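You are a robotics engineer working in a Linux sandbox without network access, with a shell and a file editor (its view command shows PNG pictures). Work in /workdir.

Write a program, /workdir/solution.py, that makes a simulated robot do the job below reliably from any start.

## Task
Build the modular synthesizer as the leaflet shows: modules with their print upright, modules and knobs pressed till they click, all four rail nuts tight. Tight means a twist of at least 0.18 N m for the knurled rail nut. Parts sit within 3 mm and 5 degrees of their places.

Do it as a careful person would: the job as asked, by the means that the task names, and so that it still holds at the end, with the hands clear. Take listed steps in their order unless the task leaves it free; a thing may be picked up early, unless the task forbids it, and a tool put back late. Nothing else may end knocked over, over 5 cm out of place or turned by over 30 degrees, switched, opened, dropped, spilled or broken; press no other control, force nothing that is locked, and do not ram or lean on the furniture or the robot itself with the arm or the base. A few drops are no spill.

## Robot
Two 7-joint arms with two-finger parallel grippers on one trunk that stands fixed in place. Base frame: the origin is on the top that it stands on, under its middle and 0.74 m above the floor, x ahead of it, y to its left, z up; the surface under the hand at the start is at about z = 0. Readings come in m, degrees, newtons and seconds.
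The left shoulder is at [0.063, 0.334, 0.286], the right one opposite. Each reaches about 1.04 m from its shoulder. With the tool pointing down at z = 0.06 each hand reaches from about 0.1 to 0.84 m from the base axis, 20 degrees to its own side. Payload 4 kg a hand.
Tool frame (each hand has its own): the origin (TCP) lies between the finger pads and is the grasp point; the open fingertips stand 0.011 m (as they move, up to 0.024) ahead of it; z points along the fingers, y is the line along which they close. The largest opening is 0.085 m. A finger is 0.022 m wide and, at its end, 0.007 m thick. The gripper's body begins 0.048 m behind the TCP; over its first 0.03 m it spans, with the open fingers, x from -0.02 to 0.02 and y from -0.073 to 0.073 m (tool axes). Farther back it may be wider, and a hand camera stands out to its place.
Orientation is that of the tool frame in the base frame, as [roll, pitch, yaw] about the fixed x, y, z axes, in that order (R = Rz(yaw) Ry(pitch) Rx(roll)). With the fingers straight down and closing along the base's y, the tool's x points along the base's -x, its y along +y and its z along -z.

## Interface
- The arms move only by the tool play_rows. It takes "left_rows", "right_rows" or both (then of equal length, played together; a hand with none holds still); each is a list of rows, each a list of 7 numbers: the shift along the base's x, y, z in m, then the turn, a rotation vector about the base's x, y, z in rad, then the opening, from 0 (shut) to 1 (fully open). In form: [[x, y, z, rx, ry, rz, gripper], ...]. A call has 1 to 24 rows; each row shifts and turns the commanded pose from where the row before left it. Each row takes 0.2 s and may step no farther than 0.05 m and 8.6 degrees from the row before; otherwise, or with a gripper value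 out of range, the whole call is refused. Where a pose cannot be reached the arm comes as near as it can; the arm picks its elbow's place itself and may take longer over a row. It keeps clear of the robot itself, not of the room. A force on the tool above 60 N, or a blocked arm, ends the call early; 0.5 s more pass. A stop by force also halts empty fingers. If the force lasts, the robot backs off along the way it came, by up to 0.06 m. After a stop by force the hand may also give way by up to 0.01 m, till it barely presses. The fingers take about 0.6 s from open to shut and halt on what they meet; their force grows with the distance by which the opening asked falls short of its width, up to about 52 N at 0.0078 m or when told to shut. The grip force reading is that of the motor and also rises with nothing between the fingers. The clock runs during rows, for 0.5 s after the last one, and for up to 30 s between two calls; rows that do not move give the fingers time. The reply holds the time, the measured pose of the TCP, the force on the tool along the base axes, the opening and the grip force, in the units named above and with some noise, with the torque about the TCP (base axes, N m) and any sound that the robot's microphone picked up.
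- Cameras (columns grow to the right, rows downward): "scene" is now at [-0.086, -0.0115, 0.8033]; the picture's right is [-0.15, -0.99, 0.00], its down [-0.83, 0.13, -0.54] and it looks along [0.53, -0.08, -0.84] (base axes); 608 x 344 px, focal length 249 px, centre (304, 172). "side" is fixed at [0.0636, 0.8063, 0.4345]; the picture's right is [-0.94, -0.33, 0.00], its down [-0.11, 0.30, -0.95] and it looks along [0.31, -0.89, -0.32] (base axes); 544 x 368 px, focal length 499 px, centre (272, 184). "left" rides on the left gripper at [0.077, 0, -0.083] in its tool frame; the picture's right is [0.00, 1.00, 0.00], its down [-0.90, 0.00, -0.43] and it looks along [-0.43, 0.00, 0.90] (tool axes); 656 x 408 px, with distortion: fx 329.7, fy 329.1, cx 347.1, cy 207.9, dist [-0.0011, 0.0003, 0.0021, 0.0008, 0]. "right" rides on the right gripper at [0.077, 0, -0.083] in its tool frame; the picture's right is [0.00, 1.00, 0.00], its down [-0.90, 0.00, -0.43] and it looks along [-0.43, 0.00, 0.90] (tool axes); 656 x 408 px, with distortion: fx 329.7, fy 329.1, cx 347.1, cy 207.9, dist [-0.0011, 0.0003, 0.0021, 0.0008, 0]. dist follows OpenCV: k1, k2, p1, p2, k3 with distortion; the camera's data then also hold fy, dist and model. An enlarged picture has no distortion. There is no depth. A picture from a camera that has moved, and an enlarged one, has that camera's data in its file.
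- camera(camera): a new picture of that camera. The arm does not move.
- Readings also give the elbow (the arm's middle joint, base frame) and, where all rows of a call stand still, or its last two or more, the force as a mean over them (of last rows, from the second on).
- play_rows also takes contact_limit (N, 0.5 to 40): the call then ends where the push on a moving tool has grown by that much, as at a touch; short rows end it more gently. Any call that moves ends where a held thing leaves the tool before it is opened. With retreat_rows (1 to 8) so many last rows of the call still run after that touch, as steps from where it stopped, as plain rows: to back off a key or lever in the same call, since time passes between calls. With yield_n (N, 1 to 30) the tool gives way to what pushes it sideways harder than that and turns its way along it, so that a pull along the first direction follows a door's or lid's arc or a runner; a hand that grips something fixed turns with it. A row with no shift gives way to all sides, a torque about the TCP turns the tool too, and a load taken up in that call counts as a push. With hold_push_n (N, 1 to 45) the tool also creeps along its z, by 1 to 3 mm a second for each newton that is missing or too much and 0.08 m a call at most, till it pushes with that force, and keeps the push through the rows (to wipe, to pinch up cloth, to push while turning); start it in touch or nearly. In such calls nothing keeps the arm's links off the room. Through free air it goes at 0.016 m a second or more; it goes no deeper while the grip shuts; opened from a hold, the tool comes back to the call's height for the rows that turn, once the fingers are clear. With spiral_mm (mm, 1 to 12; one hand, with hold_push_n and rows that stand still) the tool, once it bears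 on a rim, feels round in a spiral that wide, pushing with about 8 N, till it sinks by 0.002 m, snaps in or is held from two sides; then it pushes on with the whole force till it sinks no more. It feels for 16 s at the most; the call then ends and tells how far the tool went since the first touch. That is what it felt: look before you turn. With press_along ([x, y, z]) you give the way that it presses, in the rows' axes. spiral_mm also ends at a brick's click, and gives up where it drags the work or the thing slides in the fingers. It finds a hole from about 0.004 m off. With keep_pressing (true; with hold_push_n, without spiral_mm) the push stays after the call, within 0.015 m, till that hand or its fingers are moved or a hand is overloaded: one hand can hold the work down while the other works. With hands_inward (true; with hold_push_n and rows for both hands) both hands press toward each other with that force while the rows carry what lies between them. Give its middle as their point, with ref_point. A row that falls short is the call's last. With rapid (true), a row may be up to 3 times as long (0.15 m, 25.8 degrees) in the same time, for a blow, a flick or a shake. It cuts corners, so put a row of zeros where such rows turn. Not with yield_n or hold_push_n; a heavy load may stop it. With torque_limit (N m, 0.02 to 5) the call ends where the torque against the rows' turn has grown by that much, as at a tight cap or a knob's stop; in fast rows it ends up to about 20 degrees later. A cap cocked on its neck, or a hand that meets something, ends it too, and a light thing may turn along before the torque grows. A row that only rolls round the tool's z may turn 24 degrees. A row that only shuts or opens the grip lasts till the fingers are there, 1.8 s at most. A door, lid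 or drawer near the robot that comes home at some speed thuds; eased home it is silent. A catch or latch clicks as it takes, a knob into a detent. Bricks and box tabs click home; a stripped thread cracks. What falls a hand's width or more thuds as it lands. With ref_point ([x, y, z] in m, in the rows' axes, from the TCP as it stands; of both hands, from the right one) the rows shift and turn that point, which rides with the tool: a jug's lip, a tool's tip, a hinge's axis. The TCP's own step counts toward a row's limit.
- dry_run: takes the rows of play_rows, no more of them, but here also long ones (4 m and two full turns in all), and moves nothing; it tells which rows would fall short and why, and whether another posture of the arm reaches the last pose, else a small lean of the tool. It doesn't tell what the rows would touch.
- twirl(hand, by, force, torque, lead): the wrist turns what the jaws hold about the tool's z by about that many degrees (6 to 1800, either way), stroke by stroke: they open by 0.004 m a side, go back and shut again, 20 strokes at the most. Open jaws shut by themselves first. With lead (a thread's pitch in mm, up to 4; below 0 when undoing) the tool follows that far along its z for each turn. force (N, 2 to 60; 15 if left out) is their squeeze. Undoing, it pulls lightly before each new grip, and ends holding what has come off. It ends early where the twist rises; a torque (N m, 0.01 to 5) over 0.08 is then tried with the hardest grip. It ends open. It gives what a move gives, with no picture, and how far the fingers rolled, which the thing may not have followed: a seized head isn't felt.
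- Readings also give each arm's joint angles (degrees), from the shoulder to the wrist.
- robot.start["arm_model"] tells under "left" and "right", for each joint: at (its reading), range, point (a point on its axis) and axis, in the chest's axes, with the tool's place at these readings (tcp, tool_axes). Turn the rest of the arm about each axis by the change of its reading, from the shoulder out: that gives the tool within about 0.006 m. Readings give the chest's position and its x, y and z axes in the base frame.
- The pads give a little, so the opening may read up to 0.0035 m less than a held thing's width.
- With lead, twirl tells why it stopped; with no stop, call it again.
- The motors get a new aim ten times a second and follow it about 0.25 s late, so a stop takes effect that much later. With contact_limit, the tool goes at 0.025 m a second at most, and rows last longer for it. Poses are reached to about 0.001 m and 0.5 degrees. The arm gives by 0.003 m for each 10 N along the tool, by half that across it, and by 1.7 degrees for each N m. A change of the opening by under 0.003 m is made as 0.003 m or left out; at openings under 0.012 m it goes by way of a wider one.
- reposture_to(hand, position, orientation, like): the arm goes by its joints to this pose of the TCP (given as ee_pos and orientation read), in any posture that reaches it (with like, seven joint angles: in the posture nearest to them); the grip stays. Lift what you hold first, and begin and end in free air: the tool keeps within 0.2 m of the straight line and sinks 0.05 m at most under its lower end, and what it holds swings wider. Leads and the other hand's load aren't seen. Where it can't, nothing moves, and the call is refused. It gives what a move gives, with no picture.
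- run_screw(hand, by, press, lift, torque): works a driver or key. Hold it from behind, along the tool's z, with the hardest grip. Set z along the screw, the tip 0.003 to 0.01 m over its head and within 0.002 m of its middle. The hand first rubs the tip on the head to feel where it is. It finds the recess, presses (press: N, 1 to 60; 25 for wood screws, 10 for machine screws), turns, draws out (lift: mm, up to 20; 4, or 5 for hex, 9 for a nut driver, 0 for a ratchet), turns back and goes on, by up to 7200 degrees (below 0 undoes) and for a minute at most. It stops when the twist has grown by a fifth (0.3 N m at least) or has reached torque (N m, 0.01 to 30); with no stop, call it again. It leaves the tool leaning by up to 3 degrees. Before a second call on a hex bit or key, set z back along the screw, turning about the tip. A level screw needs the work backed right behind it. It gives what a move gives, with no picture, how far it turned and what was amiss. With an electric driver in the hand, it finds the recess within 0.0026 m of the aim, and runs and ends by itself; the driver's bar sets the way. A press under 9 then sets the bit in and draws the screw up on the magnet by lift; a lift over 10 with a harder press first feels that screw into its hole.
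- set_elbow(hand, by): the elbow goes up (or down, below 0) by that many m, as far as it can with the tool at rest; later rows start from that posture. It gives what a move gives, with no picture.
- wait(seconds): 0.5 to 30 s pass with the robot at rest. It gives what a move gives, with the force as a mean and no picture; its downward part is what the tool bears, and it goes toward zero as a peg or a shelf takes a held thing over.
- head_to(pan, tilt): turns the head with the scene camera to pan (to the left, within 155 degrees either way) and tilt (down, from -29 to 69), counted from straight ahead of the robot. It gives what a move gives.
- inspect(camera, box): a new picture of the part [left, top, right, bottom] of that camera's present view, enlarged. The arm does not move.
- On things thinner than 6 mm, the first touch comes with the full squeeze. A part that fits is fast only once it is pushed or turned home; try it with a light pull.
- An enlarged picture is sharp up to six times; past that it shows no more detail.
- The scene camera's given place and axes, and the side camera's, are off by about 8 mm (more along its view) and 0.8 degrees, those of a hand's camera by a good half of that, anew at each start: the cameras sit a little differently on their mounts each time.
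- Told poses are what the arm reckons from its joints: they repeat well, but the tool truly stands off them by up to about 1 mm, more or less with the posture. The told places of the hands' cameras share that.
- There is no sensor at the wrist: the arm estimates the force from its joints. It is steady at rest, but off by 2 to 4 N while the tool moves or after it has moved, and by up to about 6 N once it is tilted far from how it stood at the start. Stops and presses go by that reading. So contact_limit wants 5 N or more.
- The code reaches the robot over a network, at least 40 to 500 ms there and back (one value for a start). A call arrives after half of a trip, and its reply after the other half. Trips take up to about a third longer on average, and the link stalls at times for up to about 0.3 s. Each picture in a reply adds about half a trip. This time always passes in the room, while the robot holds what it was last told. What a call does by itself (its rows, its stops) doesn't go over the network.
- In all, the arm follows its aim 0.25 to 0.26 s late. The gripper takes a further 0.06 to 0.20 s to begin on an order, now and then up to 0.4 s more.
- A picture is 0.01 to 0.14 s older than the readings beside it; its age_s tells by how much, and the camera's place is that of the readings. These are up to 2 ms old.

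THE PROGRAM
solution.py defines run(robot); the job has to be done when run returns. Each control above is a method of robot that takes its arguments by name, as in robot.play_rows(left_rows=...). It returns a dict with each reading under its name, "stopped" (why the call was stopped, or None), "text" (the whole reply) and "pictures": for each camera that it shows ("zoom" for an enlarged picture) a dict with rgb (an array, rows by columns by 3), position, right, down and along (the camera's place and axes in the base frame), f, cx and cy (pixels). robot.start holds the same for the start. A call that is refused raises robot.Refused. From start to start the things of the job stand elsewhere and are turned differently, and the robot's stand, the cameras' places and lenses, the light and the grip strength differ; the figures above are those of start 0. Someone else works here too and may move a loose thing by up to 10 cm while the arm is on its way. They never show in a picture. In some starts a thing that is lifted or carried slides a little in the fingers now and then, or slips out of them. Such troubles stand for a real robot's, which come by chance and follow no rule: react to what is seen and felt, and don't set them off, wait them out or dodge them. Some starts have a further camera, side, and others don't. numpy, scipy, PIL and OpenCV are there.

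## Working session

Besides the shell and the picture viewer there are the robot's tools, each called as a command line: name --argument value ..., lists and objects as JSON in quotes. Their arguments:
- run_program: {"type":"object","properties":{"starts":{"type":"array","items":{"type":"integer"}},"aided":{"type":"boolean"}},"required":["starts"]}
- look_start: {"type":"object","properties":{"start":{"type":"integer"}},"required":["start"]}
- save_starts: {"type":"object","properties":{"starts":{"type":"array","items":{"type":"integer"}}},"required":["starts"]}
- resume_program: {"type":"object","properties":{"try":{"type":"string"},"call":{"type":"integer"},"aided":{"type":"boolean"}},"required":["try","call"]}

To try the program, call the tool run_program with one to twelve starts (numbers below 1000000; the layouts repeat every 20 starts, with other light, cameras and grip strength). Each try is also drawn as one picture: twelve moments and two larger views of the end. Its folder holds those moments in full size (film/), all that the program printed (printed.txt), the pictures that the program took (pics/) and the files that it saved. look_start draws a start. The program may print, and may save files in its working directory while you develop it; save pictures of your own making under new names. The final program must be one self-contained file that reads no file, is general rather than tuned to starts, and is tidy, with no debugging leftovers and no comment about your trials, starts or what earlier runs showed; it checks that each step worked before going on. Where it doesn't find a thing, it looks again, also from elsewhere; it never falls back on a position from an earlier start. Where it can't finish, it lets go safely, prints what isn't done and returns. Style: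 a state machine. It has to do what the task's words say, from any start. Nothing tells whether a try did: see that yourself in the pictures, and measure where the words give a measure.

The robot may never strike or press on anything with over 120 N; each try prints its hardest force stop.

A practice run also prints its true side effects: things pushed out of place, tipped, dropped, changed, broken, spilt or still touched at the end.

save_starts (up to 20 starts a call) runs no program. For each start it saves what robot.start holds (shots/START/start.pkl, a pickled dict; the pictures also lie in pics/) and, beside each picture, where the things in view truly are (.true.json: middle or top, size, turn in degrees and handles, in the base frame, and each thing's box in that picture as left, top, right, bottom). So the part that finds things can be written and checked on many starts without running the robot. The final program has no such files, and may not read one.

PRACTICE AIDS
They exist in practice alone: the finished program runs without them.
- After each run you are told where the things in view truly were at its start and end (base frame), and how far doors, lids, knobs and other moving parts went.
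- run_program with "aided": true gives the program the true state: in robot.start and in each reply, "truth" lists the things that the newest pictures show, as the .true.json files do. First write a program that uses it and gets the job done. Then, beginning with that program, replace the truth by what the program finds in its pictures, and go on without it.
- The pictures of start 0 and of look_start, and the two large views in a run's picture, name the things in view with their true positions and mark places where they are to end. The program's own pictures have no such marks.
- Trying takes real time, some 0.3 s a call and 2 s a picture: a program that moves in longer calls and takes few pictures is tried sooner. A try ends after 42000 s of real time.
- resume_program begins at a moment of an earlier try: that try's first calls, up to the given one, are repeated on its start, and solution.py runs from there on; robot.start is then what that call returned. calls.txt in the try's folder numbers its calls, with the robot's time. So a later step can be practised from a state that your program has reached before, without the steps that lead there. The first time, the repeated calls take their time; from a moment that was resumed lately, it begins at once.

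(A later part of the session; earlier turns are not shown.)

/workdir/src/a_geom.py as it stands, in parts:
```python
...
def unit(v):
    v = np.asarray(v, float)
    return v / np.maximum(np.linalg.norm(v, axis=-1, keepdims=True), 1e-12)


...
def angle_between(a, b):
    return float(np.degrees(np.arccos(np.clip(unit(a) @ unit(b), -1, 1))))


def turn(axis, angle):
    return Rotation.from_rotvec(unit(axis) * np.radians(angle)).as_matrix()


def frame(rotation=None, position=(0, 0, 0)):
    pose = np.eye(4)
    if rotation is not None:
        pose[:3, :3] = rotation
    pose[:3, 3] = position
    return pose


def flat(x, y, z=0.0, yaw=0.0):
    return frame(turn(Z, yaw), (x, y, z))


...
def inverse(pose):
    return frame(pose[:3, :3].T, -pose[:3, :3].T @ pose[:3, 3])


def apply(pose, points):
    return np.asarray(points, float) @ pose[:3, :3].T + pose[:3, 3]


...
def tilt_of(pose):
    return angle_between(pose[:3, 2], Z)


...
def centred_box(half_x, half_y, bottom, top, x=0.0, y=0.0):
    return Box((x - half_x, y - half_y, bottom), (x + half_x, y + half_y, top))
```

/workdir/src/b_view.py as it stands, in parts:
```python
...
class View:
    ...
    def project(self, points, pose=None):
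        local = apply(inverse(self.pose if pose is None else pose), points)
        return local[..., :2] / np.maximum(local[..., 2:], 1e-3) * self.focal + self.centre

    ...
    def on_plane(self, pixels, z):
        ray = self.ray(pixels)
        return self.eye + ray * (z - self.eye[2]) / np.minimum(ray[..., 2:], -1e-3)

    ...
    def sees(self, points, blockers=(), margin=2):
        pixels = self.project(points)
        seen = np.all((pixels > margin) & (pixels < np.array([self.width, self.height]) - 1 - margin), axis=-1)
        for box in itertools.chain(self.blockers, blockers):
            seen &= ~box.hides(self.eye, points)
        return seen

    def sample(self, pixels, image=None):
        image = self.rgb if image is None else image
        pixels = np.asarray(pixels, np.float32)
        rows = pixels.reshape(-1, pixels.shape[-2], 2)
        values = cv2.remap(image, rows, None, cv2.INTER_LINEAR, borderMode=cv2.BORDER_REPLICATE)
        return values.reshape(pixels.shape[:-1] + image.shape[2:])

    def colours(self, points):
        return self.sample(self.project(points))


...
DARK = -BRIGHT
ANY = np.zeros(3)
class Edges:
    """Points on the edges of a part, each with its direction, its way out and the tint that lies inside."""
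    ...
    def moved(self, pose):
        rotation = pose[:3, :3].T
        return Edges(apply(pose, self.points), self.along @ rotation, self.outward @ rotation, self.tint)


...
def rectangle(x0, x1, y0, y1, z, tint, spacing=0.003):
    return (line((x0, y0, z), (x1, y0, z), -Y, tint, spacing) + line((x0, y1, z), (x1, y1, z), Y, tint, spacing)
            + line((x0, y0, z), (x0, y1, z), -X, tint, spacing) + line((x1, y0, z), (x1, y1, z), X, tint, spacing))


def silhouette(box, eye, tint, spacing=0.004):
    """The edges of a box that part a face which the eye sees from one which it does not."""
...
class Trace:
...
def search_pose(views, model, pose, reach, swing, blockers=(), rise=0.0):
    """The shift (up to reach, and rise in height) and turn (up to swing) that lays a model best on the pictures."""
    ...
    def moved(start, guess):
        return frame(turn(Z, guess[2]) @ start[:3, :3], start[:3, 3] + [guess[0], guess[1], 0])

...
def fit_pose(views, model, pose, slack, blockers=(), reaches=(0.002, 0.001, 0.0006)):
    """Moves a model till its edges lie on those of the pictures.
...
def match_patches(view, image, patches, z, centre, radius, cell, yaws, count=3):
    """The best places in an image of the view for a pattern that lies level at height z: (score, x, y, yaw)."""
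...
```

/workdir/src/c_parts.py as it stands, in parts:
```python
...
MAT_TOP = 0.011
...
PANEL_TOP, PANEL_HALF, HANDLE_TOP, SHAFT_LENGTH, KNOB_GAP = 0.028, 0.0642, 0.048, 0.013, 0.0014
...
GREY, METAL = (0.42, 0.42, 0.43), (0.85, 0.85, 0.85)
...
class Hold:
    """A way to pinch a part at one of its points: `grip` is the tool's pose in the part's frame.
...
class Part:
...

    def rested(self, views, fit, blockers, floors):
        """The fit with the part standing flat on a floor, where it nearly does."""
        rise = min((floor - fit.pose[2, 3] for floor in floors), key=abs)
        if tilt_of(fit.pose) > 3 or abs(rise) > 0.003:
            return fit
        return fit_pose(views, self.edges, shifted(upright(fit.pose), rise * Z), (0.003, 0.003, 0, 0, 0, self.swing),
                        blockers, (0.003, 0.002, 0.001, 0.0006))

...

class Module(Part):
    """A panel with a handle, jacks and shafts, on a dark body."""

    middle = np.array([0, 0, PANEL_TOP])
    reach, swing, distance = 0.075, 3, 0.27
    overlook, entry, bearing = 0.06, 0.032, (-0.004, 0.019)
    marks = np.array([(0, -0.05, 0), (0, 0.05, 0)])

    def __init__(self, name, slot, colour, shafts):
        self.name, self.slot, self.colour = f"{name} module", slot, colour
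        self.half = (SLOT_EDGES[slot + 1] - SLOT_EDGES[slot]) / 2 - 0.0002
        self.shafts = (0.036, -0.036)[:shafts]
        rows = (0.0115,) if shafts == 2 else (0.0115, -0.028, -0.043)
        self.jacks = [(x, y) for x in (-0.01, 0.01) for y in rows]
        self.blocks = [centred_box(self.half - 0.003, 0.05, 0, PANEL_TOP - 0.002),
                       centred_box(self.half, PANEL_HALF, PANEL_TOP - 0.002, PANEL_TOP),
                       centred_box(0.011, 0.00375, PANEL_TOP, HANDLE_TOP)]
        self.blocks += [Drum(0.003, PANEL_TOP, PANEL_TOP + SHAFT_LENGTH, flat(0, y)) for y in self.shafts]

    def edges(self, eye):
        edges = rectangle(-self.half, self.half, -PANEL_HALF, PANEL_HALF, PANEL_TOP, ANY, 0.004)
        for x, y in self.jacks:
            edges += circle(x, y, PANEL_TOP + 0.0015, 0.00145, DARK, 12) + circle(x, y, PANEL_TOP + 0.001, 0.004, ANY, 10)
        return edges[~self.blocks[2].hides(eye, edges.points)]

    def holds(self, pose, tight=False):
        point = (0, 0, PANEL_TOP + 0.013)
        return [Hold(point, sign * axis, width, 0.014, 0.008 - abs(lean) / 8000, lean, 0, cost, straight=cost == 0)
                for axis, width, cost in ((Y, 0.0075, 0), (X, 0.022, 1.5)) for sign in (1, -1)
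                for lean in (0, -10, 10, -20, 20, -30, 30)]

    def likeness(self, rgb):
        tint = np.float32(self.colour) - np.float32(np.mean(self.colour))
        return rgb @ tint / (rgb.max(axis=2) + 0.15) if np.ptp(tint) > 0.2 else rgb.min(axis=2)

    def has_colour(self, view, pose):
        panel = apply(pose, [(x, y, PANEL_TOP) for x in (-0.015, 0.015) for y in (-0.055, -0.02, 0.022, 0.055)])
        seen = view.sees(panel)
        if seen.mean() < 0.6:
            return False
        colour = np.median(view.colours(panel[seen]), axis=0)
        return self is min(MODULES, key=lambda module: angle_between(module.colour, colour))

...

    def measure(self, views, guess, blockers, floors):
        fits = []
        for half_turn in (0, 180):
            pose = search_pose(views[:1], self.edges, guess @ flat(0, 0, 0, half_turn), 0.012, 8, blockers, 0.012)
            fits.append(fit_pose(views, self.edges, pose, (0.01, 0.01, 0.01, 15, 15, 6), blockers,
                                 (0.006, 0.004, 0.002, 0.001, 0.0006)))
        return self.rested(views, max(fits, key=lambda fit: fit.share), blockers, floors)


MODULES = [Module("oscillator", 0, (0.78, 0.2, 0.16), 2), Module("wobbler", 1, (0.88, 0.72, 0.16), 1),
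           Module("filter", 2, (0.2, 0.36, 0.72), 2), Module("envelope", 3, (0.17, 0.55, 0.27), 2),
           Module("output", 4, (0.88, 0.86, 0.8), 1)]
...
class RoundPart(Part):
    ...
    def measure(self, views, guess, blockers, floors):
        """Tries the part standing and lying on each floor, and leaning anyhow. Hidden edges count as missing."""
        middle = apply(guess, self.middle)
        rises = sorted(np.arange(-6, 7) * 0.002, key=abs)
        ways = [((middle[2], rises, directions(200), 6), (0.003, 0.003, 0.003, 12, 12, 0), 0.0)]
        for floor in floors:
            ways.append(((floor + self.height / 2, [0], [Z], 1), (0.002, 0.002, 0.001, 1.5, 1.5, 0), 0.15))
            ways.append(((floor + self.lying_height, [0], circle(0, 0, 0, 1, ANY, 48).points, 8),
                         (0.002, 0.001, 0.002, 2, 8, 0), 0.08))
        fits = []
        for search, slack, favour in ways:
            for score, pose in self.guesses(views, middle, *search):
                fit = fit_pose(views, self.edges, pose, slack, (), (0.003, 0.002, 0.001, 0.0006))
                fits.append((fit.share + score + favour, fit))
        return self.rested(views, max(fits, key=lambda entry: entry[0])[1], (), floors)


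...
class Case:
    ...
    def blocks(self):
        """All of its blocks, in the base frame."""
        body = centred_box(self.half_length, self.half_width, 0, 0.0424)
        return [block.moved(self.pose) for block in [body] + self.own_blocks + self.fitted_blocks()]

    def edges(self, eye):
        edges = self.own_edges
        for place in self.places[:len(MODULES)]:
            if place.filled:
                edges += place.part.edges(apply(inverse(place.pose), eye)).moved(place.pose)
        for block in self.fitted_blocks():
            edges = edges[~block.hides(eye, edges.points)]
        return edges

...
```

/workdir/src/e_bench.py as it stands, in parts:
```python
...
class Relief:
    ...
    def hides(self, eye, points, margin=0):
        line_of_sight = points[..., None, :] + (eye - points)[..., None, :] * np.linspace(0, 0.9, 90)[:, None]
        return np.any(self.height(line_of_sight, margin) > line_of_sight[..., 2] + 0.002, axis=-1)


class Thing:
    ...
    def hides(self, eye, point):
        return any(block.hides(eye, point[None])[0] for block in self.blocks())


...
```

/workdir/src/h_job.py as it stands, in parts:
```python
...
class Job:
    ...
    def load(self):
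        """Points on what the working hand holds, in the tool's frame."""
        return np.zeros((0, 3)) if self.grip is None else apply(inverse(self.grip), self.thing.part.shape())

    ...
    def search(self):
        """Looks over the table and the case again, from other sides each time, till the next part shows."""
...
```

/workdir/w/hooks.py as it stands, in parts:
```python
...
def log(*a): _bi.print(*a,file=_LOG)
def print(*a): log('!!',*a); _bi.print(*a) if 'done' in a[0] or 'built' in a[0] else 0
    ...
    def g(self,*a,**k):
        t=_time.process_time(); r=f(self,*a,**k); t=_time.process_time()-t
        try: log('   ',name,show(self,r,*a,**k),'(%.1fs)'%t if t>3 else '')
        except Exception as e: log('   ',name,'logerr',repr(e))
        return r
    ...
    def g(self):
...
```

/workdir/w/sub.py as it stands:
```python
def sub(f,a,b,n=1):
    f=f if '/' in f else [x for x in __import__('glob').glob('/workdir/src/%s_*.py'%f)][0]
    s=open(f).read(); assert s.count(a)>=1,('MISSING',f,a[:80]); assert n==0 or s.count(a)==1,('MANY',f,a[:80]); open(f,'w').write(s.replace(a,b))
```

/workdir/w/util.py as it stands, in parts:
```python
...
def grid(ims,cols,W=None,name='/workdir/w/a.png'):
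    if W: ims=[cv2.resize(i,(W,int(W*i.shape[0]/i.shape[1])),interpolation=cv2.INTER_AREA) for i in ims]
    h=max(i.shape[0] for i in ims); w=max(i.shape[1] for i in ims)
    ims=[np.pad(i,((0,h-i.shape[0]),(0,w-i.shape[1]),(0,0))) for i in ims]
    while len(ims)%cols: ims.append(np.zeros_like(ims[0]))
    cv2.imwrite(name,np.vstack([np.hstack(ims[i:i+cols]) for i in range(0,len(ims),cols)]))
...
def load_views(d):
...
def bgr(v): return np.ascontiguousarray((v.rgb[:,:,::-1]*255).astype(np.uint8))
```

```bash
cd /workdir && cat > w/e.py <<'E'
from sub import sub
sub('c','''    def rested(self, views, fit, blockers, floors):''','''    def fallen(self, view, centre, radius, floor=MAT_TOP):
        """Sightings of the part on its side, where it then looks quite different."""
        return []

    def rested(self, views, fit, blockers, floors):''')
sub('c','''    reach, swing, distance = 0.075, 3, 0.27
''','''    reach, swing, distance, settles = 0.075, 3, 0.27, 18
''')
sub('c',"centred_box(self.half - 0.003, 0.05, 0, PANEL_TOP - 0.002)","centred_box(self.half - 0.003, 0.0515, 0, PANEL_TOP - 0.002)")
sub('c','''    def edges(self, eye):
        edges = rectangle(-self.half, self.half, -PANEL_HALF, PANEL_HALF, PANEL_TOP, ANY, 0.004)
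''','''    def face(self, eye):
        edges = rectangle(-self.half, self.half, -PANEL_HALF, PANEL_HALF, PANEL_TOP, ANY, 0.004)
''')
sub('c','''    def holds(self, pose, tight=False):
        point = (0, 0, PANEL_TOP + 0.013)
''','''    def edges(self, eye):
        """The panel's face; from the side, the outline of body, panel and handle."""
        facing = unit(eye - self.middle)[2]
        if facing > 0.5:
            return self.face(eye)
        edges = self.face(eye) if facing > 0.3 else Edges()
        for block, tint in zip(self.blocks, (DARK, ANY, ANY)):
            edges += silhouette(block, eye, tint)
        return edges[~np.any([block.hides(eye, edges.points) for block in self.blocks[:3]], axis=0)]

    def holds(self, pose, tight=False):
        """By the handle; a module on its side is taken at a slant, so that it can be stood up."""
        if tilt_of(pose) > 35:
            return [Hold((0, 0, PANEL_TOP + 0.015), sign * Y, 0.0075, 0.014, 0.006, lean, straight=False)
                    for sign in (1, -1) for lean in range(-78, 79, 6)]
        point = (0, 0, PANEL_TOP + 0.013)
''')
sub('c','''    def has_colour(self, view, pose):
''','''    def has_colour(self, view, pose):
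        """Tells whether the panel has its colour; where that is turned away, whether the body is dark."""
        eye = apply(inverse(pose), view.eye)
        if unit(eye - self.middle)[2] < 0.3:
            flank = [(np.sign(eye[0]) * self.blocks[0].high[0], y, 0.012) for y in np.linspace(-0.04, 0.04, 9)]
            return np.median(view.colours(apply(pose, flank)).max(axis=1)) < 0.45
''')
sub('c','''    def measure(self, views, guess, blockers, floors):
        fits = []
        for half_turn in (0, 180):
            pose = search_pose(views[:1], self.edges, guess @ flat(0, 0, 0, half_turn), 0.012, 8, blockers, 0.012)
            fits.append(fit_pose(views, self.edges, pose, (0.01, 0.01, 0.01, 15, 15, 6), blockers,
                                 (0.006, 0.004, 0.002, 0.001, 0.0006)))
        return self.rested(views, max(fits, key=lambda fit: fit.share), blockers, floors)
''','''    def fallen(self, view, centre, radius, floor=MAT_TOP):
        """Looks for the body's dark green flank."""
        red, green, blue = np.moveaxis(view.rgb, 2, 0)
        greenness = np.clip((green - np.maximum(red, blue)) / (green + 0.1), -0.08, 0.08)
        feature = 3 * greenness - np.clip(view.rgb.max(axis=2), 0.25, 0.55)
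        flank = self.blocks[0].high
        patches = [(-0.066, 0.066, -0.02, 0.02, 0.0), (-flank[1], flank[1], -0.02, 0.005, 1.0)]
        top = floor + self.half + flank[0]
        found = match_patches(view, feature, patches, top, centre, radius, 0.004, range(0, 360, 6))
        lying = frame(turn(X, 5) @ np.array([Z, X, Y]).T) @ frame(None, (-flank[0], 0, -0.02))
        return [(score, flat(x, y, top, yaw) @ lying) for score, x, y, yaw in found if score > 0.62]

    def measure(self, views, guess, blockers, floors):
        """Tries it both ways round; where neither fits, also tipped, as when it leans on something."""
        def best(poses):
            poses = [search_pose(views[:1], self.edges, pose, 0.012, 8, blockers, 0.012) for pose in poses]
            return max((fit_pose(views, self.edges, pose, (0.01, 0.01, 0.01, 15, 15, 6), blockers,
                                 (0.006, 0.004, 0.002, 0.001, 0.0006)) for pose in poses), key=lambda fit: fit.share)

        half_turn, pivot = flat(0, 0, 0, 180), frame(None, self.middle)
        fit = best([guess, guess @ half_turn])
        if fit.share < 0.6:
            tips = [frame(turn(Y, roll) @ turn(X, pitch)) for roll in range(-50, 51, 25) for pitch in (-20, 0, 20)]
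            tipped = best([guess @ pivot @ tip @ inverse(pivot) for tip in tips]).pose
            fit = max(fit, best([tipped, tipped @ half_turn]), key=lambda fit: fit.share)
        return self.rested(views, fit, blockers, floors)
''')
sub('c','place.part.edges(apply(inverse(place.pose), eye)).moved(place.pose)','place.part.face(apply(inverse(place.pose), eye)).moved(place.pose)')
sub('c','''        """Tries the part standing and lying on each floor, and leaning anyhow. Hidden edges count as missing."""''',
'''        """Tries the part on either end and on its side on each floor, and leaning anyhow.

        Hidden edges count as missing. On its head it shows fainter edges, so that gets more favour.
        """''')
sub('c','''[0], [Z], 1), (0.002, 0.002, 0.001, 1.5, 1.5, 0), 0.15))''','''[0], [Z, -Z], 2), (0.002, 0.002, 0.001, 1.5, 1.5, 0), 0.15))''')
sub('c','''fits.append((fit.share + score + favour, fit))''','''fits.append((fit.share + score + favour + 0.18 * (tilt_of(fit.pose) > 170), fit))''')
E
(cd w && python e.py); cat > w/t_a.py <<'E'
exec(open('w/util.py').read())
import time
V=load_views('runs/023_start76'); M=MODULES[4]
pose=pickle.load(open('w/lying.pkl','rb')); P=apply(pose,M.middle)
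for n,v in V.items():
    if n<279 or v.tag not in('find','look_down') or n>500: continue
    centre = v.on_plane(np.array([v.width, v.height]) / 2, MAT_TOP)[:2]; radius = min(1.1 * (v.eye[2] - MAT_TOP), 0.42)
    t=time.time(); F=M.fallen(v,centre,radius); t=time.time()-t
    s=''
    for sc,p in F:
        d=np.linalg.norm(apply(p,M.middle)-P)
        s+=' %.2f(%d,%d)'%(sc,d*1000,angle_between(p[:3,2],pose[:3,2]))
        t1=time.time(); f=M.measure([v],p,[],[MAT_TOP]); s+='->%.2f,%.1fmm,%.0f,%s,%.0fs'%(f.share,np.linalg.norm(apply(f.pose,M.middle)-P)*1000,angle_between(f.pose[:3,2],pose[:3,2]),M.has_colour(v,f.pose),time.time()-t1)
    print(n,int(v.sees(P[None],margin=50)[0]),'%.0f'%np.degrees(np.arcsin(unit(v.eye-P)@pose[:3,2])),'%.1fs'%t,s)
E
python w/t_a.py
```

```text
279 1 -25 0.2s  0.93(2,0)->0.70,10.5mm,8,True,0s 0.83(195,89)->0.07,204.1mm,92,True,3s 0.82(100,170)->0.44,103.9mm,173,True,3s
285 1 23 0.2s  0.92(2,0)->0.70,2.8mm,1,True,0s 0.74(13,170)->0.49,9.1mm,117,True,3s 0.69(103,0)->0.64,92.7mm,95,False,3s
289 0 39 0.1s  0.80(336,17)->0.40,325.5mm,59,True,2s 0.78(22,0)->0.56,18.2mm,3,True,3s 0.76(166,89)->0.67,145.0mm,90,True,2s
293 1 23 0.2s  0.94(2,0)->0.74,0.6mm,0,True,0s 0.84(82,170)->0.48,97.8mm,141,True,3s 0.80(110,0)->0.61,137.6mm,29,True,3s
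297 1 31 0.2s  0.95(1,0)->0.63,2.0mm,2,True,0s 0.90(109,0)->0.58,118.9mm,37,True,3s 0.85(79,170)->0.56,105.0mm,104,False,3s
301 1 27 0.2s  0.92(2,0)->0.71,0.4mm,0,True,0s 0.77(156,164)->0.60,154.2mm,107,True,2s 0.76(112,0)->0.47,97.8mm,3,False,3s
305 1 33 0.2s  0.90(1,0)->0.64,2.6mm,2,True,0s 0.81(114,0)->0.64,100.8mm,40,True,3s 0.80(140,89)->0.41,138.5mm,86,False,3s
309 1 9 0.2s  0.94(33,170)->0.40,25.4mm,169,True,3s 0.86(93,170)->0.47,92.7mm,146,True,3s 0.82(108,0)->0.62,117.6mm,16,True,4s
312 0 8 0.2s  0.78(12,0)->0.65,6.5mm,1,True,0s 0.75(83,125)->0.46,99.7mm,85,False,3s 0.73(89,168)->0.40,109.0mm,134,False,2s
317 0 53 0.2s  0.83(483,89)->0.30,511.5mm,92,True,3s 0.81(238,0)->0.48,223.0mm,27,False,3s 0.78(550,0)->0.62,527.3mm,52,False,3s
322 0 58 0.2s  0.83(629,170)->0.60,671.7mm,142,False,3s 0.73(625,170)->0.72,656.9mm,141,False,0s 0.73(438,95)->0.46,443.6mm,98,True,3s
326 0 7 0.2s  0.79(39,0)->0.42,34.3mm,11,True,2s 0.74(208,89)->0.39,220.2mm,91,False,3s 0.73(144,148)->0.23,150.0mm,138,False,3s
329 0 46 0.2s  0.82(529,95)->0.31,552.4mm,89,False,3s 0.80(600,0)->0.53,622.2mm,36,True,2s 0.78(517,170)->0.34,527.2mm,160,True,2s
334 0 -39 0.2s  0.89(2,0)->0.58,8.5mm,18,True,2s 0.83(395,170)->0.57,384.2mm,178,True,3s 0.80(141,170)->0.60,123.1mm,163,True,3s
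337 0 -36 0.2s  0.83(2,0)->0.55,24.2mm,4,True,2s 0.82(311,159)->0.30,306.8mm,168,True,3s 0.75(231,77)->0.10,216.6mm,68,False,2s
340 0 -34 0.2s  0.80(546,148)->0.51,578.1mm,146,False,2s 0.78(294,89)->0.51,312.3mm,91,False,3s 0.77(307,41)->0.49,330.4mm,58,False,3s
344 0 -58 0.2s  0.85(745,35)->0.32,764.0mm,51,True,3s 0.81(721,5)->0.45,686.7mm,43,False,3s 0.76(755,41)->0.48,765.5mm,57,True,2s
347 0 -57 0.2s  0.85(741,35)->0.21,734.0mm,44,True,3s 0.78(719,11)->0.40,681.5mm,34,True,3s 0.77(689,170)->0.42,690.5mm,146,True,3s
351 0 -55 0.2s  0.83(749,41)->0.36,790.5mm,59,True,3s 0.78(284,0)->0.49,285.6mm,3,False,2s 0.78(386,168)->0.52,362.7mm,137,True,3s
355 0 -60 0.2s  0.77(368,89)->0.36,370.1mm,88,True,2s 0.76(468,23)->0.59,471.6mm,75,True,2s 0.76(416,170)->0.47,433.8mm,165,False,2s
358 0 -57 0.2s  0.79(640,95)->0.55,642.7mm,87,True,3s 0.78(556,159)->0.46,554.4mm,163,False,2s 0.77(416,170)->0.61,414.0mm,171,True,3s
362 0 -59 0.2s  0.78(415,170)->0.48,408.5mm,156,False,2s 0.77(557,154)->0.33,564.4mm,132,True,2s 0.77(587,89)->0.48,601.7mm,89,True,3s
366 0 -56 0.2s  0.87(742,41)->0.28,792.6mm,60,True,2s 0.80(713,5)->0.33,732.2mm,54,True,3s 0.80(714,89)->0.09,731.4mm,92,True,2s
369 0 -50 0.2s  0.84(745,41)->0.46,792.5mm,63,True,2s 0.83(727,89)->0.34,747.5mm,93,True,2s 0.79(695,89)->0.42,689.3mm,89,True,3s
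372 0 -55 0.2s  0.83(629,89)->0.17,619.0mm,127,False,3s 0.82(750,53)->0.26,759.1mm,64,True,3s 0.78(635,89)->0.49,626.7mm,89,True,3s
375 0 -63 0.2s  0.84(959,0)->0.34,1002.9mm,56,True,2s 0.83(703,170)->0.39,709.2mm,164,True,3s 0.82(656,89)->0.51,630.2mm,90,True,3s
379 0 -63 0.2s  0.83(891,83)->0.46,891.2mm,80,True,3s 0.81(744,0)->0.26,735.4mm,100,True,3s 0.80(715,170)->0.40,713.1mm,176,True,3s
383 0 -63 0.1s  0.85(891,77)->0.29,891.3mm,77,True,3s 0.78(722,170)->0.51,716.5mm,174,True,3s 0.76(984,6)->0.46,1009.0mm,41,True,3s
387 0 -59 0.2s  0.81(645,89)->0.64,639.2mm,89,True,0s 0.77(387,168)->0.57,405.9mm,150,True,3s 0.73(568,154)->0.28,552.4mm,139,True,3s
391 0 -67 0.2s  0.83(799,41)->0.32,798.6mm,40,True,3s 0.77(946,159)->0.37,945.0mm,152,True,3s 0.76(854,83)->0.27,867.3mm,79,True,4s
394 0 -56 0.2s  0.86(742,41)->0.29,773.0mm,56,True,3s 0.79(719,17)->0.39,688.4mm,58,True,3s 0.77(573,89)->0.50,583.2mm,87,True,3s
397 0 -57 0.2s  0.82(720,5)->0.35,693.8mm,49,True,3s 0.76(689,170)->0.51,700.9mm,143,True,3s 0.76(416,170)->0.43,425.4mm,161,False,3s
401 0 -57 0.2s  0.81(728,17)->0.25,719.6mm,58,True,3s 0.79(723,11)->0.39,710.0mm,30,False,3s 0.78(415,170)->0.49,415.8mm,159,False,3s
405 0 -49 0.1s  0.81(535,159)->0.21,527.0mm,156,False,2s 0.78(434,89)->0.28,443.1mm,86,False,2s 0.77(415,89)->0.70,422.3mm,90,True,0s
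410 0 -43 0.2s  0.87(531,136)->0.16,525.1mm,137,False,3s 0.81(673,0)->0.44,656.5mm,60,True,2s 0.77(441,41)->0.23,479.5mm,43,False,3s
414 0 -32 0.2s  0.80(332,168)->0.31,349.2mm,151,True,3s 0.77(491,89)->0.59,519.8mm,89,True,2s 0.77(207,77)->0.10,197.0mm,70,False,3s
417 0 -56 0.2s  0.84(708,0)->0.48,677.3mm,52,True,3s 0.79(864,83)->0.10,858.2mm,118,True,2s 0.79(632,95)->0.51,631.1mm,89,True,3s
420 0 -30 0.2s  0.81(428,0)->0.51,418.7mm,40,True,2s 0.79(489,89)->0.52,523.1mm,96,True,2s 0.75(290,0)->0.45,299.3mm,24,True,3s
423 0 -54 0.2s  0.85(740,47)->0.31,790.4mm,62,True,2s 0.81(707,11)->0.54,666.0mm,46,False,2s 0.80(806,89)->0.33,851.6mm,93,True,2s
429 1 24 0.2s  0.93(2,0)->0.73,0.5mm,0,True,1s 0.84(113,0)->0.69,97.9mm,44,True,3s 0.84(83,170)->0.46,94.7mm,139,True,3s
432 1 23 0.2s  0.91(3,0)->0.68,2.2mm,1,True,1s 0.73(12,170)->0.43,23.0mm,117,False,3s 0.69(153,89)->0.50,149.0mm,91,False,3s
436 0 39 0.1s  0.81(12,0)->0.64,2.1mm,2,True,3s 0.80(339,17)->0.41,306.8mm,61,True,3s 0.77(168,89)->0.72,179.0mm,89,False,3s
440 1 23 0.2s  0.93(1,0)->0.73,0.4mm,0,True,1s 0.85(107,0)->0.61,139.6mm,29,True,3s 0.83(83,170)->0.45,123.9mm,130,True,3s
444 1 31 0.2s  0.94(0,0)->0.65,2.4mm,2,True,0s 0.87(107,0)->0.44,99.2mm,26,False,3s 0.83(82,170)->0.49,110.7mm,120,False,3s
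448 1 27 0.2s  0.93(1,0)->0.72,0.2mm,0,True,0s 0.79(112,0)->0.47,100.0mm,4,False,3s 0.77(148,159)->0.59,149.2mm,107,True,3s
452 1 33 0.2s  0.93(1,0)->0.66,2.6mm,2,True,0s 0.83(146,170)->0.65,132.9mm,138,False,2s 0.75(83,170)->0.54,66.5mm,173,True,2s
456 1 8 0.2s  0.86(97,170)->0.44,102.9mm,135,True,3s 0.84(2,0)->0.81,2.9mm,0,True,0s 0.84(141,170)->0.49,146.0mm,172,True,3s
459 0 9 0.2s  0.82(32,170)->0.44,47.0mm,171,True,3s 0.79(338,5)->0.59,343.4mm,28,True,2s 0.73(140,170)->0.52,122.2mm,166,True,3s
462 1 21 0.2s  0.91(3,0)->0.71,2.6mm,0,True,1s 0.71(12,170)->0.46,34.9mm,114,True,3s 0.70(108,6)->0.50,110.2mm,39,True,3s
466 0 39 0.1s  0.81(336,17)->0.40,323.9mm,61,True,3s 0.77(12,6)->0.55,19.1mm,1,True,3s 0.77(173,89)->0.76,180.0mm,87,False,2s
470 1 24 0.2s  0.95(1,0)->0.74,0.5mm,0,True,0s 0.86(107,0)->0.59,143.8mm,30,True,3s 0.82(81,170)->0.36,107.2mm,122,True,3s
474 1 31 0.2s  0.94(1,0)->0.63,2.0mm,2,True,0s 0.87(109,0)->0.59,126.8mm,37,True,3s 0.85(79,170)->0.43,82.9mm,137,True,3s
478 1 27 0.2s  0.91(2,0)->0.70,0.3mm,0,True,0s 0.78(114,0)->0.46,101.2mm,4,False,3s 0.76(154,164)->0.30,153.1mm,161,True,3s
482 1 33 0.2s  0.92(2,0)->0.67,2.7mm,2,True,0s 0.81(113,0)->0.61,100.3mm,40,True,3s 0.74(81,170)->0.56,53.0mm,156,True,2s
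```

```bash
cd /workdir && cat > w/t_a.py <<'E'
exec(open('w/util.py').read())
def body_likeness(rgb):
    rgb=cv2.GaussianBlur(rgb,(0,0),1.5)
    top=rgb.max(axis=2)
    plain=rgb[(np.ptp(rgb,axis=2)<0.25*top)&(top>0.3)&(top<0.7)]
    red,green,blue=np.moveaxis(rgb/np.median(plain,axis=0),2,0)
    greenness=(green-np.maximum(red,blue))/(green+0.1)
    return np.prod(np.clip([(greenness-0.015)/0.035,(0.3-greenness)/0.1,(1.0-green)/0.15],0,1),axis=0),greenness,green
V=load_views('runs/023_start76'); ims=[]
M=MODULES[4]; pose=pickle.load(open('w/lying.pkl','rb'))
for n in (279,285,309,334,337,456,344,322):
    v=V[n]; L,g,b=body_likeness(v.rgb); ims+= [bgr(v),cv2.cvtColor(np.uint8(L*255),8)]
    u=v.project(apply(pose,[(s*.0196,y,.012) for s in (np.sign(pose[2,0]),) for y in(-.03,0,.03)])).astype(int)
    if v.sees(apply(pose,[(0,-.03,0),(0,.03,0)])).all(): print(n,g[u[:,1],u[:,0]],b[u[:,1],u[:,0]])
grid(ims,4,420)
E
python w/t_a.py
```

```text
279 [0.0572 0.0585 0.0726] [0.6333 0.5749 0.5069]
285 [0.0594 0.0524 0.0412] [0.3525 0.3708 0.3543]
309 [0.0739 0.0716 0.0778] [0.5093 0.4769 0.4638]
334 [0.0176 0.0336 0.0702] [0.9293 0.7652 0.6496]
456 [0.0327 0.0391 0.0389] [0.671  0.6414 0.5661]
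```

View /workdir/w/a.png

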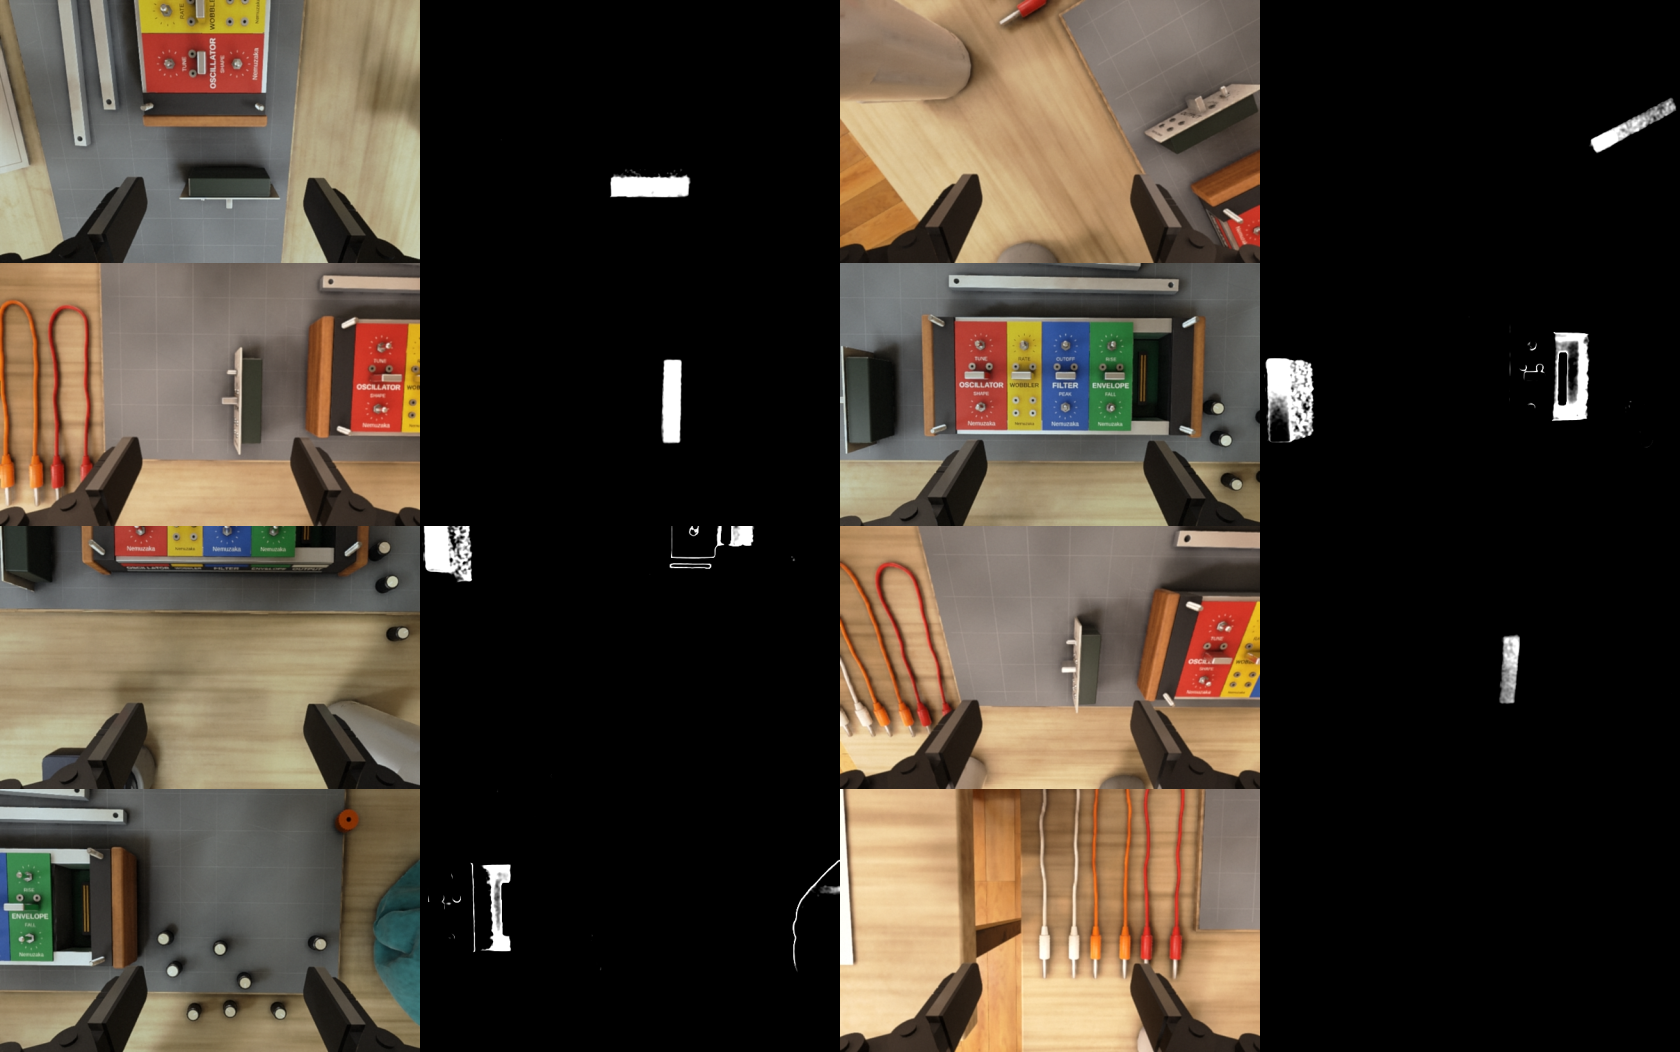

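```bash
cd /workdir && cat > w/e.py <<'E'
from sub import sub
sub('c','''        """Tells whether the panel has its colour; where that is turned away, whether the body is dark."""
        eye = apply(inverse(pose), view.eye)
        if unit(eye - self.middle)[2] < 0.3:
            flank = [(np.sign(eye[0]) * self.blocks[0].high[0], y, 0.012) for y in np.linspace(-0.04, 0.04, 9)]
            return np.median(view.colours(apply(pose, flank)).max(axis=1)) < 0.45
''','''        """Tells whether the panel has its colour; where that is turned away, whether the body has."""
        if unit(apply(inverse(pose), view.eye) - self.middle)[2] < 0.3:
            return self.flank_shows(view, pose, dark_green(view.rgb))
''')
sub('c','''        """Looks for the body's dark green flank."""
        red, green, blue = np.moveaxis(view.rgb, 2, 0)
        greenness = np.clip((green - np.maximum(red, blue)) / (green + 0.1), -0.08, 0.08)
        feature = 3 * greenness - np.clip(view.rgb.max(axis=2), 0.25, 0.55)
        flank = self.blocks[0].high
''','''        """Looks for the body's dark green flank; the panel may be on either side of it."""
        green, flank = dark_green(view.rgb), self.blocks[0].high
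''')
sub('c','''match_patches(view, feature, patches, top,''','''match_patches(view, green, patches, top,''')
sub('c','''        return [(score, flat(x, y, top, yaw) @ lying) for score, x, y, yaw in found if score > 0.62]
''','''        found = [(score, flat(x, y, top, yaw) @ lying) for score, x, y, yaw in found if score > 0.62]
        return [(score, pose) for score, pose in found if self.flank_shows(view, pose, green)]

    def flank_shows(self, view, pose, green):
        x = np.sign(apply(inverse(pose), view.eye)[0]) * self.blocks[0].high[0]
        flank = apply(pose, [(x, y, z) for y in np.linspace(-0.045, 0.045, 10) for z in (0.005, 0.012, 0.019)])
        return np.mean(view.sample(view.project(flank), green) * view.sees(flank)) > 0.35

    def in_doubt(self, fit):
        return tilt_of(fit.pose) > 10
''')
sub('c','''        fit = best([guess, guess @ half_turn])
        if fit.share < 0.6:
            tips = [frame(turn(Y, roll) @ turn(X, pitch)) for roll in range(-50, 51, 25) for pitch in (-20, 0, 20)]
            tipped = best([guess @ pivot @ tip @ inverse(pivot) for tip in tips]).pose
            fit = max(fit, best([tipped, tipped @ half_turn]), key=lambda fit: fit.share)
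''','''        body = frame(None, apply(guess, 0.0125 * Z))
        guesses = [guess] + [body @ half_turn @ inverse(body) @ guess] * (tilt_of(guess) > 60)
        fit = best(guesses + [pose @ half_turn for pose in guesses])
        if fit.share < 0.6:
            tips = [frame(turn(Y, roll) @ turn(X, pitch)) for roll in range(-50, 51, 25) for pitch in (-20, 0, 20)]
            tipped = best([pose @ pivot @ tip @ inverse(pivot) for pose in guesses for tip in tips]).pose
            tipped = best([tipped, tipped @ half_turn])
            fit = tipped if tipped.share > max(fit.share + 0.1, 0.62) else fit
''')
sub('c','''class Module(Part):''','''def dark_green(rgb):
    """How much each pixel is like a module's body, judged against the greys of the picture."""
    rgb = cv2.GaussianBlur(rgb, (0, 0), 1.5)
    light = rgb.max(axis=2)
    greys = rgb[(np.ptp(rgb, axis=2) < 0.25 * light) & (light > 0.3) & (light < 0.7)]
    red, green, blue = np.moveaxis(rgb / np.median(np.vstack([greys, np.float32([GREY])]), axis=0), 2, 0)
    greenness = (green - np.maximum(red, blue)) / (green + 0.1)
    return np.prod(np.clip([(greenness - 0.012) / 0.03, (0.3 - greenness) / 0.1, (1 - green) / 0.15], 0, 1), axis=0)


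class Module(Part):''')
E
(cd w && python e.py); cat > w/t_a.py <<'E'
exec(open('w/util.py').read())
import time
V=load_views('runs/023_start76'); M=MODULES[4]
pose=pickle.load(open('w/lying.pkl','rb')); P=apply(pose,M.middle)
for n,v in V.items():
    if n<279 or v.tag not in('find','look_down') or n>470: continue
    centre = v.on_plane(np.array([v.width, v.height]) / 2, MAT_TOP)[:2]; radius = min(1.1 * (v.eye[2] - MAT_TOP), 0.42)
    t=time.time(); F=M.fallen(v,centre,radius); t=time.time()-t
    s=''
    for sc,p in F:
        d=np.linalg.norm(apply(p,M.middle)-P)
        s+=' %.2f(%d,%d)'%(sc,d*1000,angle_between(p[:3,2],pose[:3,2]))
        if d>.2: continue
        t1=time.time(); f=M.measure([v],p,[],[MAT_TOP]); s+='->%.2f,%.1fmm,%.0f,%s,%.0fs'%(f.share,np.linalg.norm(apply(f.pose,M.middle)-P)*1000,angle_between(f.pose[:3,2],pose[:3,2]),M.has_colour(v,f.pose),time.time()-t1)
    if s or v.sees(P[None],margin=50)[0]: print(n,int(v.sees(P[None],margin=50)[0]),'%.0f'%np.degrees(np.arcsin(unit(v.eye-P)@pose[:3,2])),'%.1fs'%t,s)
# phantoms
k=0
for d in sorted(glob.glob('runs/023_*')+glob.glob('runs/020_*')):
    L=[l for l in open(d+'/log.txt') if re.match(r'\s+measure v\[\d+\] \w+ module .* share 0\.[0-6]',l)]
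    if not L: continue
    V=load_views(d)
    for l in L[:14]:
        n=int(re.search(r'v\[(\d+)',l).group(1)); P=np.array(re.search(r'module \[(.*?)\]',l).group(1).split(),float)/1000
        m=[m for m in MODULES if m.name in l][0]; yaw=float(re.search(r'yaw (\S+)',l).group(1))
        f=m.measure([V[n]],flat(*P,yaw),[],[MAT_TOP]); print(d[-11:],n,m.name[:4],l.split()[-1],'%.2f %.0f'%(f.share,tilt_of(f.pose)),m.has_colour(V[n],f.pose),end=' | ')
E
python w/t_a.py
```

```text
279 1 -25 0.2s 
285 1 23 0.2s 
293 1 23 0.3s 
297 1 31 0.2s 
301 1 27 0.2s 
305 1 33 0.2s 
309 1 9 0.2s 
429 1 24 0.2s 
432 1 23 0.2s 
440 1 23 0.2s 
444 1 31 0.2s 
448 1 27 0.2s 
452 1 33 0.2s 
456 1 8 0.3s 
462 1 21 0.2s 
470 1 24 0.2s 
023_start76 218 enve 0.24 0.47 24 False | 023_start76 222 enve 0.24 0.24 75 False | 023_start76 286 outp 0.00 0.00 0 True | 023_start76 290 outp 0.00 0.00 0 True | 023_start76 294 outp 0.21 0.23 29 True | 023_start76 298 outp 0.22 0.22 11 True | 023_start76 302 outp 0.06 0.04 40 True | 023_start76 306 outp 0.05 0.05 30 True | 023_start76 348 outp 0.08 0.12 15 True | 023_start76 352 outp 0.10 0.10 9 True | 023_start76 359 outp 0.06 0.15 18 True | 023_start76 363 outp 0.14 0.12 20 True | 023_start76 376 outp 0.09 0.10 8 True | 023_start76 380 outp 0.09 0.13 62 True | 
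```

```bash
cd /workdir && cat > w/t_c.py <<'E'
exec(open('w/util.py').read())
V=load_views('runs/023_start76'); M=MODULES[4]
for n in (279,285,309):
    v=V[n]; centre = v.on_plane(np.array([v.width, v.height]) / 2, MAT_TOP)[:2]; radius = min(1.1 * (v.eye[2] - MAT_TOP), 0.42)
    g=dark_green(v.rgb); print(g.dtype,g.max())
    patches = [(-0.066, 0.066, -0.02, 0.02, 0.0), (-.0515, .0515, -0.02, 0.005, 1.0)]
    print(np.round(match_patches(v,g,patches,.053,centre,radius,.004,range(0,360,6),5),3).tolist())
E
python w/t_c.py
```

```text
float32 1.0
[[1.0, 0.571, 0.043, 6.0], [1.0, 0.57, 0.004, 174.0], [1.0, 0.562, 0.099, 6.0], [1.0, 0.525, 0.106, 18.0], [1.0, 0.503, -0.011, 138.0]]
float32 1.0
[[1.0, 0.385, 0.172, 228.0], [1.0, 0.353, 0.175, 42.0], [1.0, 0.347, 0.133, 0.0], [1.0, 0.345, 0.039, 354.0], [1.0, 0.336, 0.007, 204.0]]
float32 1.0
[[1.0, 0.445, 0.074, 12.0], [1.0, 0.439, 0.136, 222.0], [1.0, 0.437, 0.195, 330.0], [1.0, 0.419, 0.168, 336.0], [1.0, 0.413, 0.11, 144.0]]
```

```bash
cd /workdir && cat > w/e.py <<'E'
from sub import sub
sub('b','''        scores = cv2.matchTemplate(view.sample(view.project(apply(pose, grid)), image), pattern, cv2.TM_CCOEFF_NORMED)
''','''        level = view.sample(view.project(apply(pose, grid)), image)
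        level[::2] += 0.01  # a blank stretch would match any pattern
        scores = cv2.matchTemplate(level, pattern, cv2.TM_CCOEFF_NORMED)
''')
E
(cd w && python e.py); sed -i '/^# phantoms/,$d' w/t_a.py; python w/t_a.py
```

```text
279 1 -25 0.2s  0.94(37,170)->0.70,10.5mm,8,True,1s
285 1 23 0.2s  0.84(2,0)->0.70,2.8mm,1,True,1s
289 0 39 0.2s  0.72(6,0)->0.79,3.5mm,2,True,1s
293 1 23 0.3s  0.94(33,170)->0.74,0.6mm,0,True,1s
297 1 31 0.2s  0.92(1,0)->0.63,2.0mm,2,True,1s
301 1 27 0.2s  0.88(33,170)->0.71,0.4mm,0,True,1s
305 1 33 0.2s  0.91(33,170)->0.65,2.7mm,2,True,0s
309 1 9 0.2s  0.95(33,170)->0.86,0.8mm,0,True,1s
312 0 8 0.2s  0.76(4,0)->0.65,6.5mm,1,True,0s
334 0 -39 0.2s  0.87(62,170)->0.51,29.1mm,37,True,6s 0.84(11,17)->0.33,30.2mm,165,True,6s 0.78(395,170)
337 0 -36 0.2s  0.83(2,0)->0.55,24.2mm,4,True,5s 0.78(66,170)->0.31,39.4mm,2,False,5s
340 0 -34 0.2s  0.65(389,154)
344 0 -58 0.2s  0.75(390,170)
347 0 -57 0.2s  0.76(388,170)
351 0 -55 0.2s  0.79(392,170)
355 0 -60 0.2s  0.79(392,170)
358 0 -57 0.2s  0.75(393,170)
362 0 -59 0.2s  0.75(392,170)
369 0 -50 0.2s  0.64(739,35)
383 0 -63 0.2s  0.84(891,77) 0.79(841,41) 0.74(889,95)
387 0 -59 0.2s  0.71(393,170)
391 0 -67 0.2s  0.62(859,83)
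401 0 -57 0.2s  0.64(391,170)
414 0 -32 0.2s  0.65(394,170)
420 0 -30 0.3s  0.87(392,168) 0.77(55,168)->0.84,16.4mm,3,False,5s
423 0 -54 0.2s  0.67(348,11)
429 1 24 0.2s  0.95(33,170)->0.73,0.5mm,0,True,1s
432 1 23 0.2s  0.84(33,170)->0.68,2.2mm,1,True,1s
436 0 39 0.2s  0.76(8,0)->0.76,6.5mm,1,True,1s
440 1 23 0.3s  0.93(34,170)->0.73,0.4mm,0,True,1s
444 1 31 0.2s  0.92(0,0)->0.65,2.4mm,2,True,1s
448 1 27 0.2s  0.88(32,170)->0.72,0.2mm,0,True,1s
452 1 33 0.3s  0.90(1,0)->0.66,2.6mm,2,True,1s
456 1 8 0.2s  0.91(33,170)->0.81,2.7mm,0,True,1s
459 0 9 0.2s  0.83(32,170)->0.79,1.5mm,1,True,1s
462 1 21 0.2s  0.83(33,170)->0.71,2.6mm,0,True,1s
466 0 39 0.2s  0.74(4,6)->0.77,4.1mm,2,True,1s
470 1 24 0.2s  0.93(2,0)->0.74,0.5mm,0,True,1s
```

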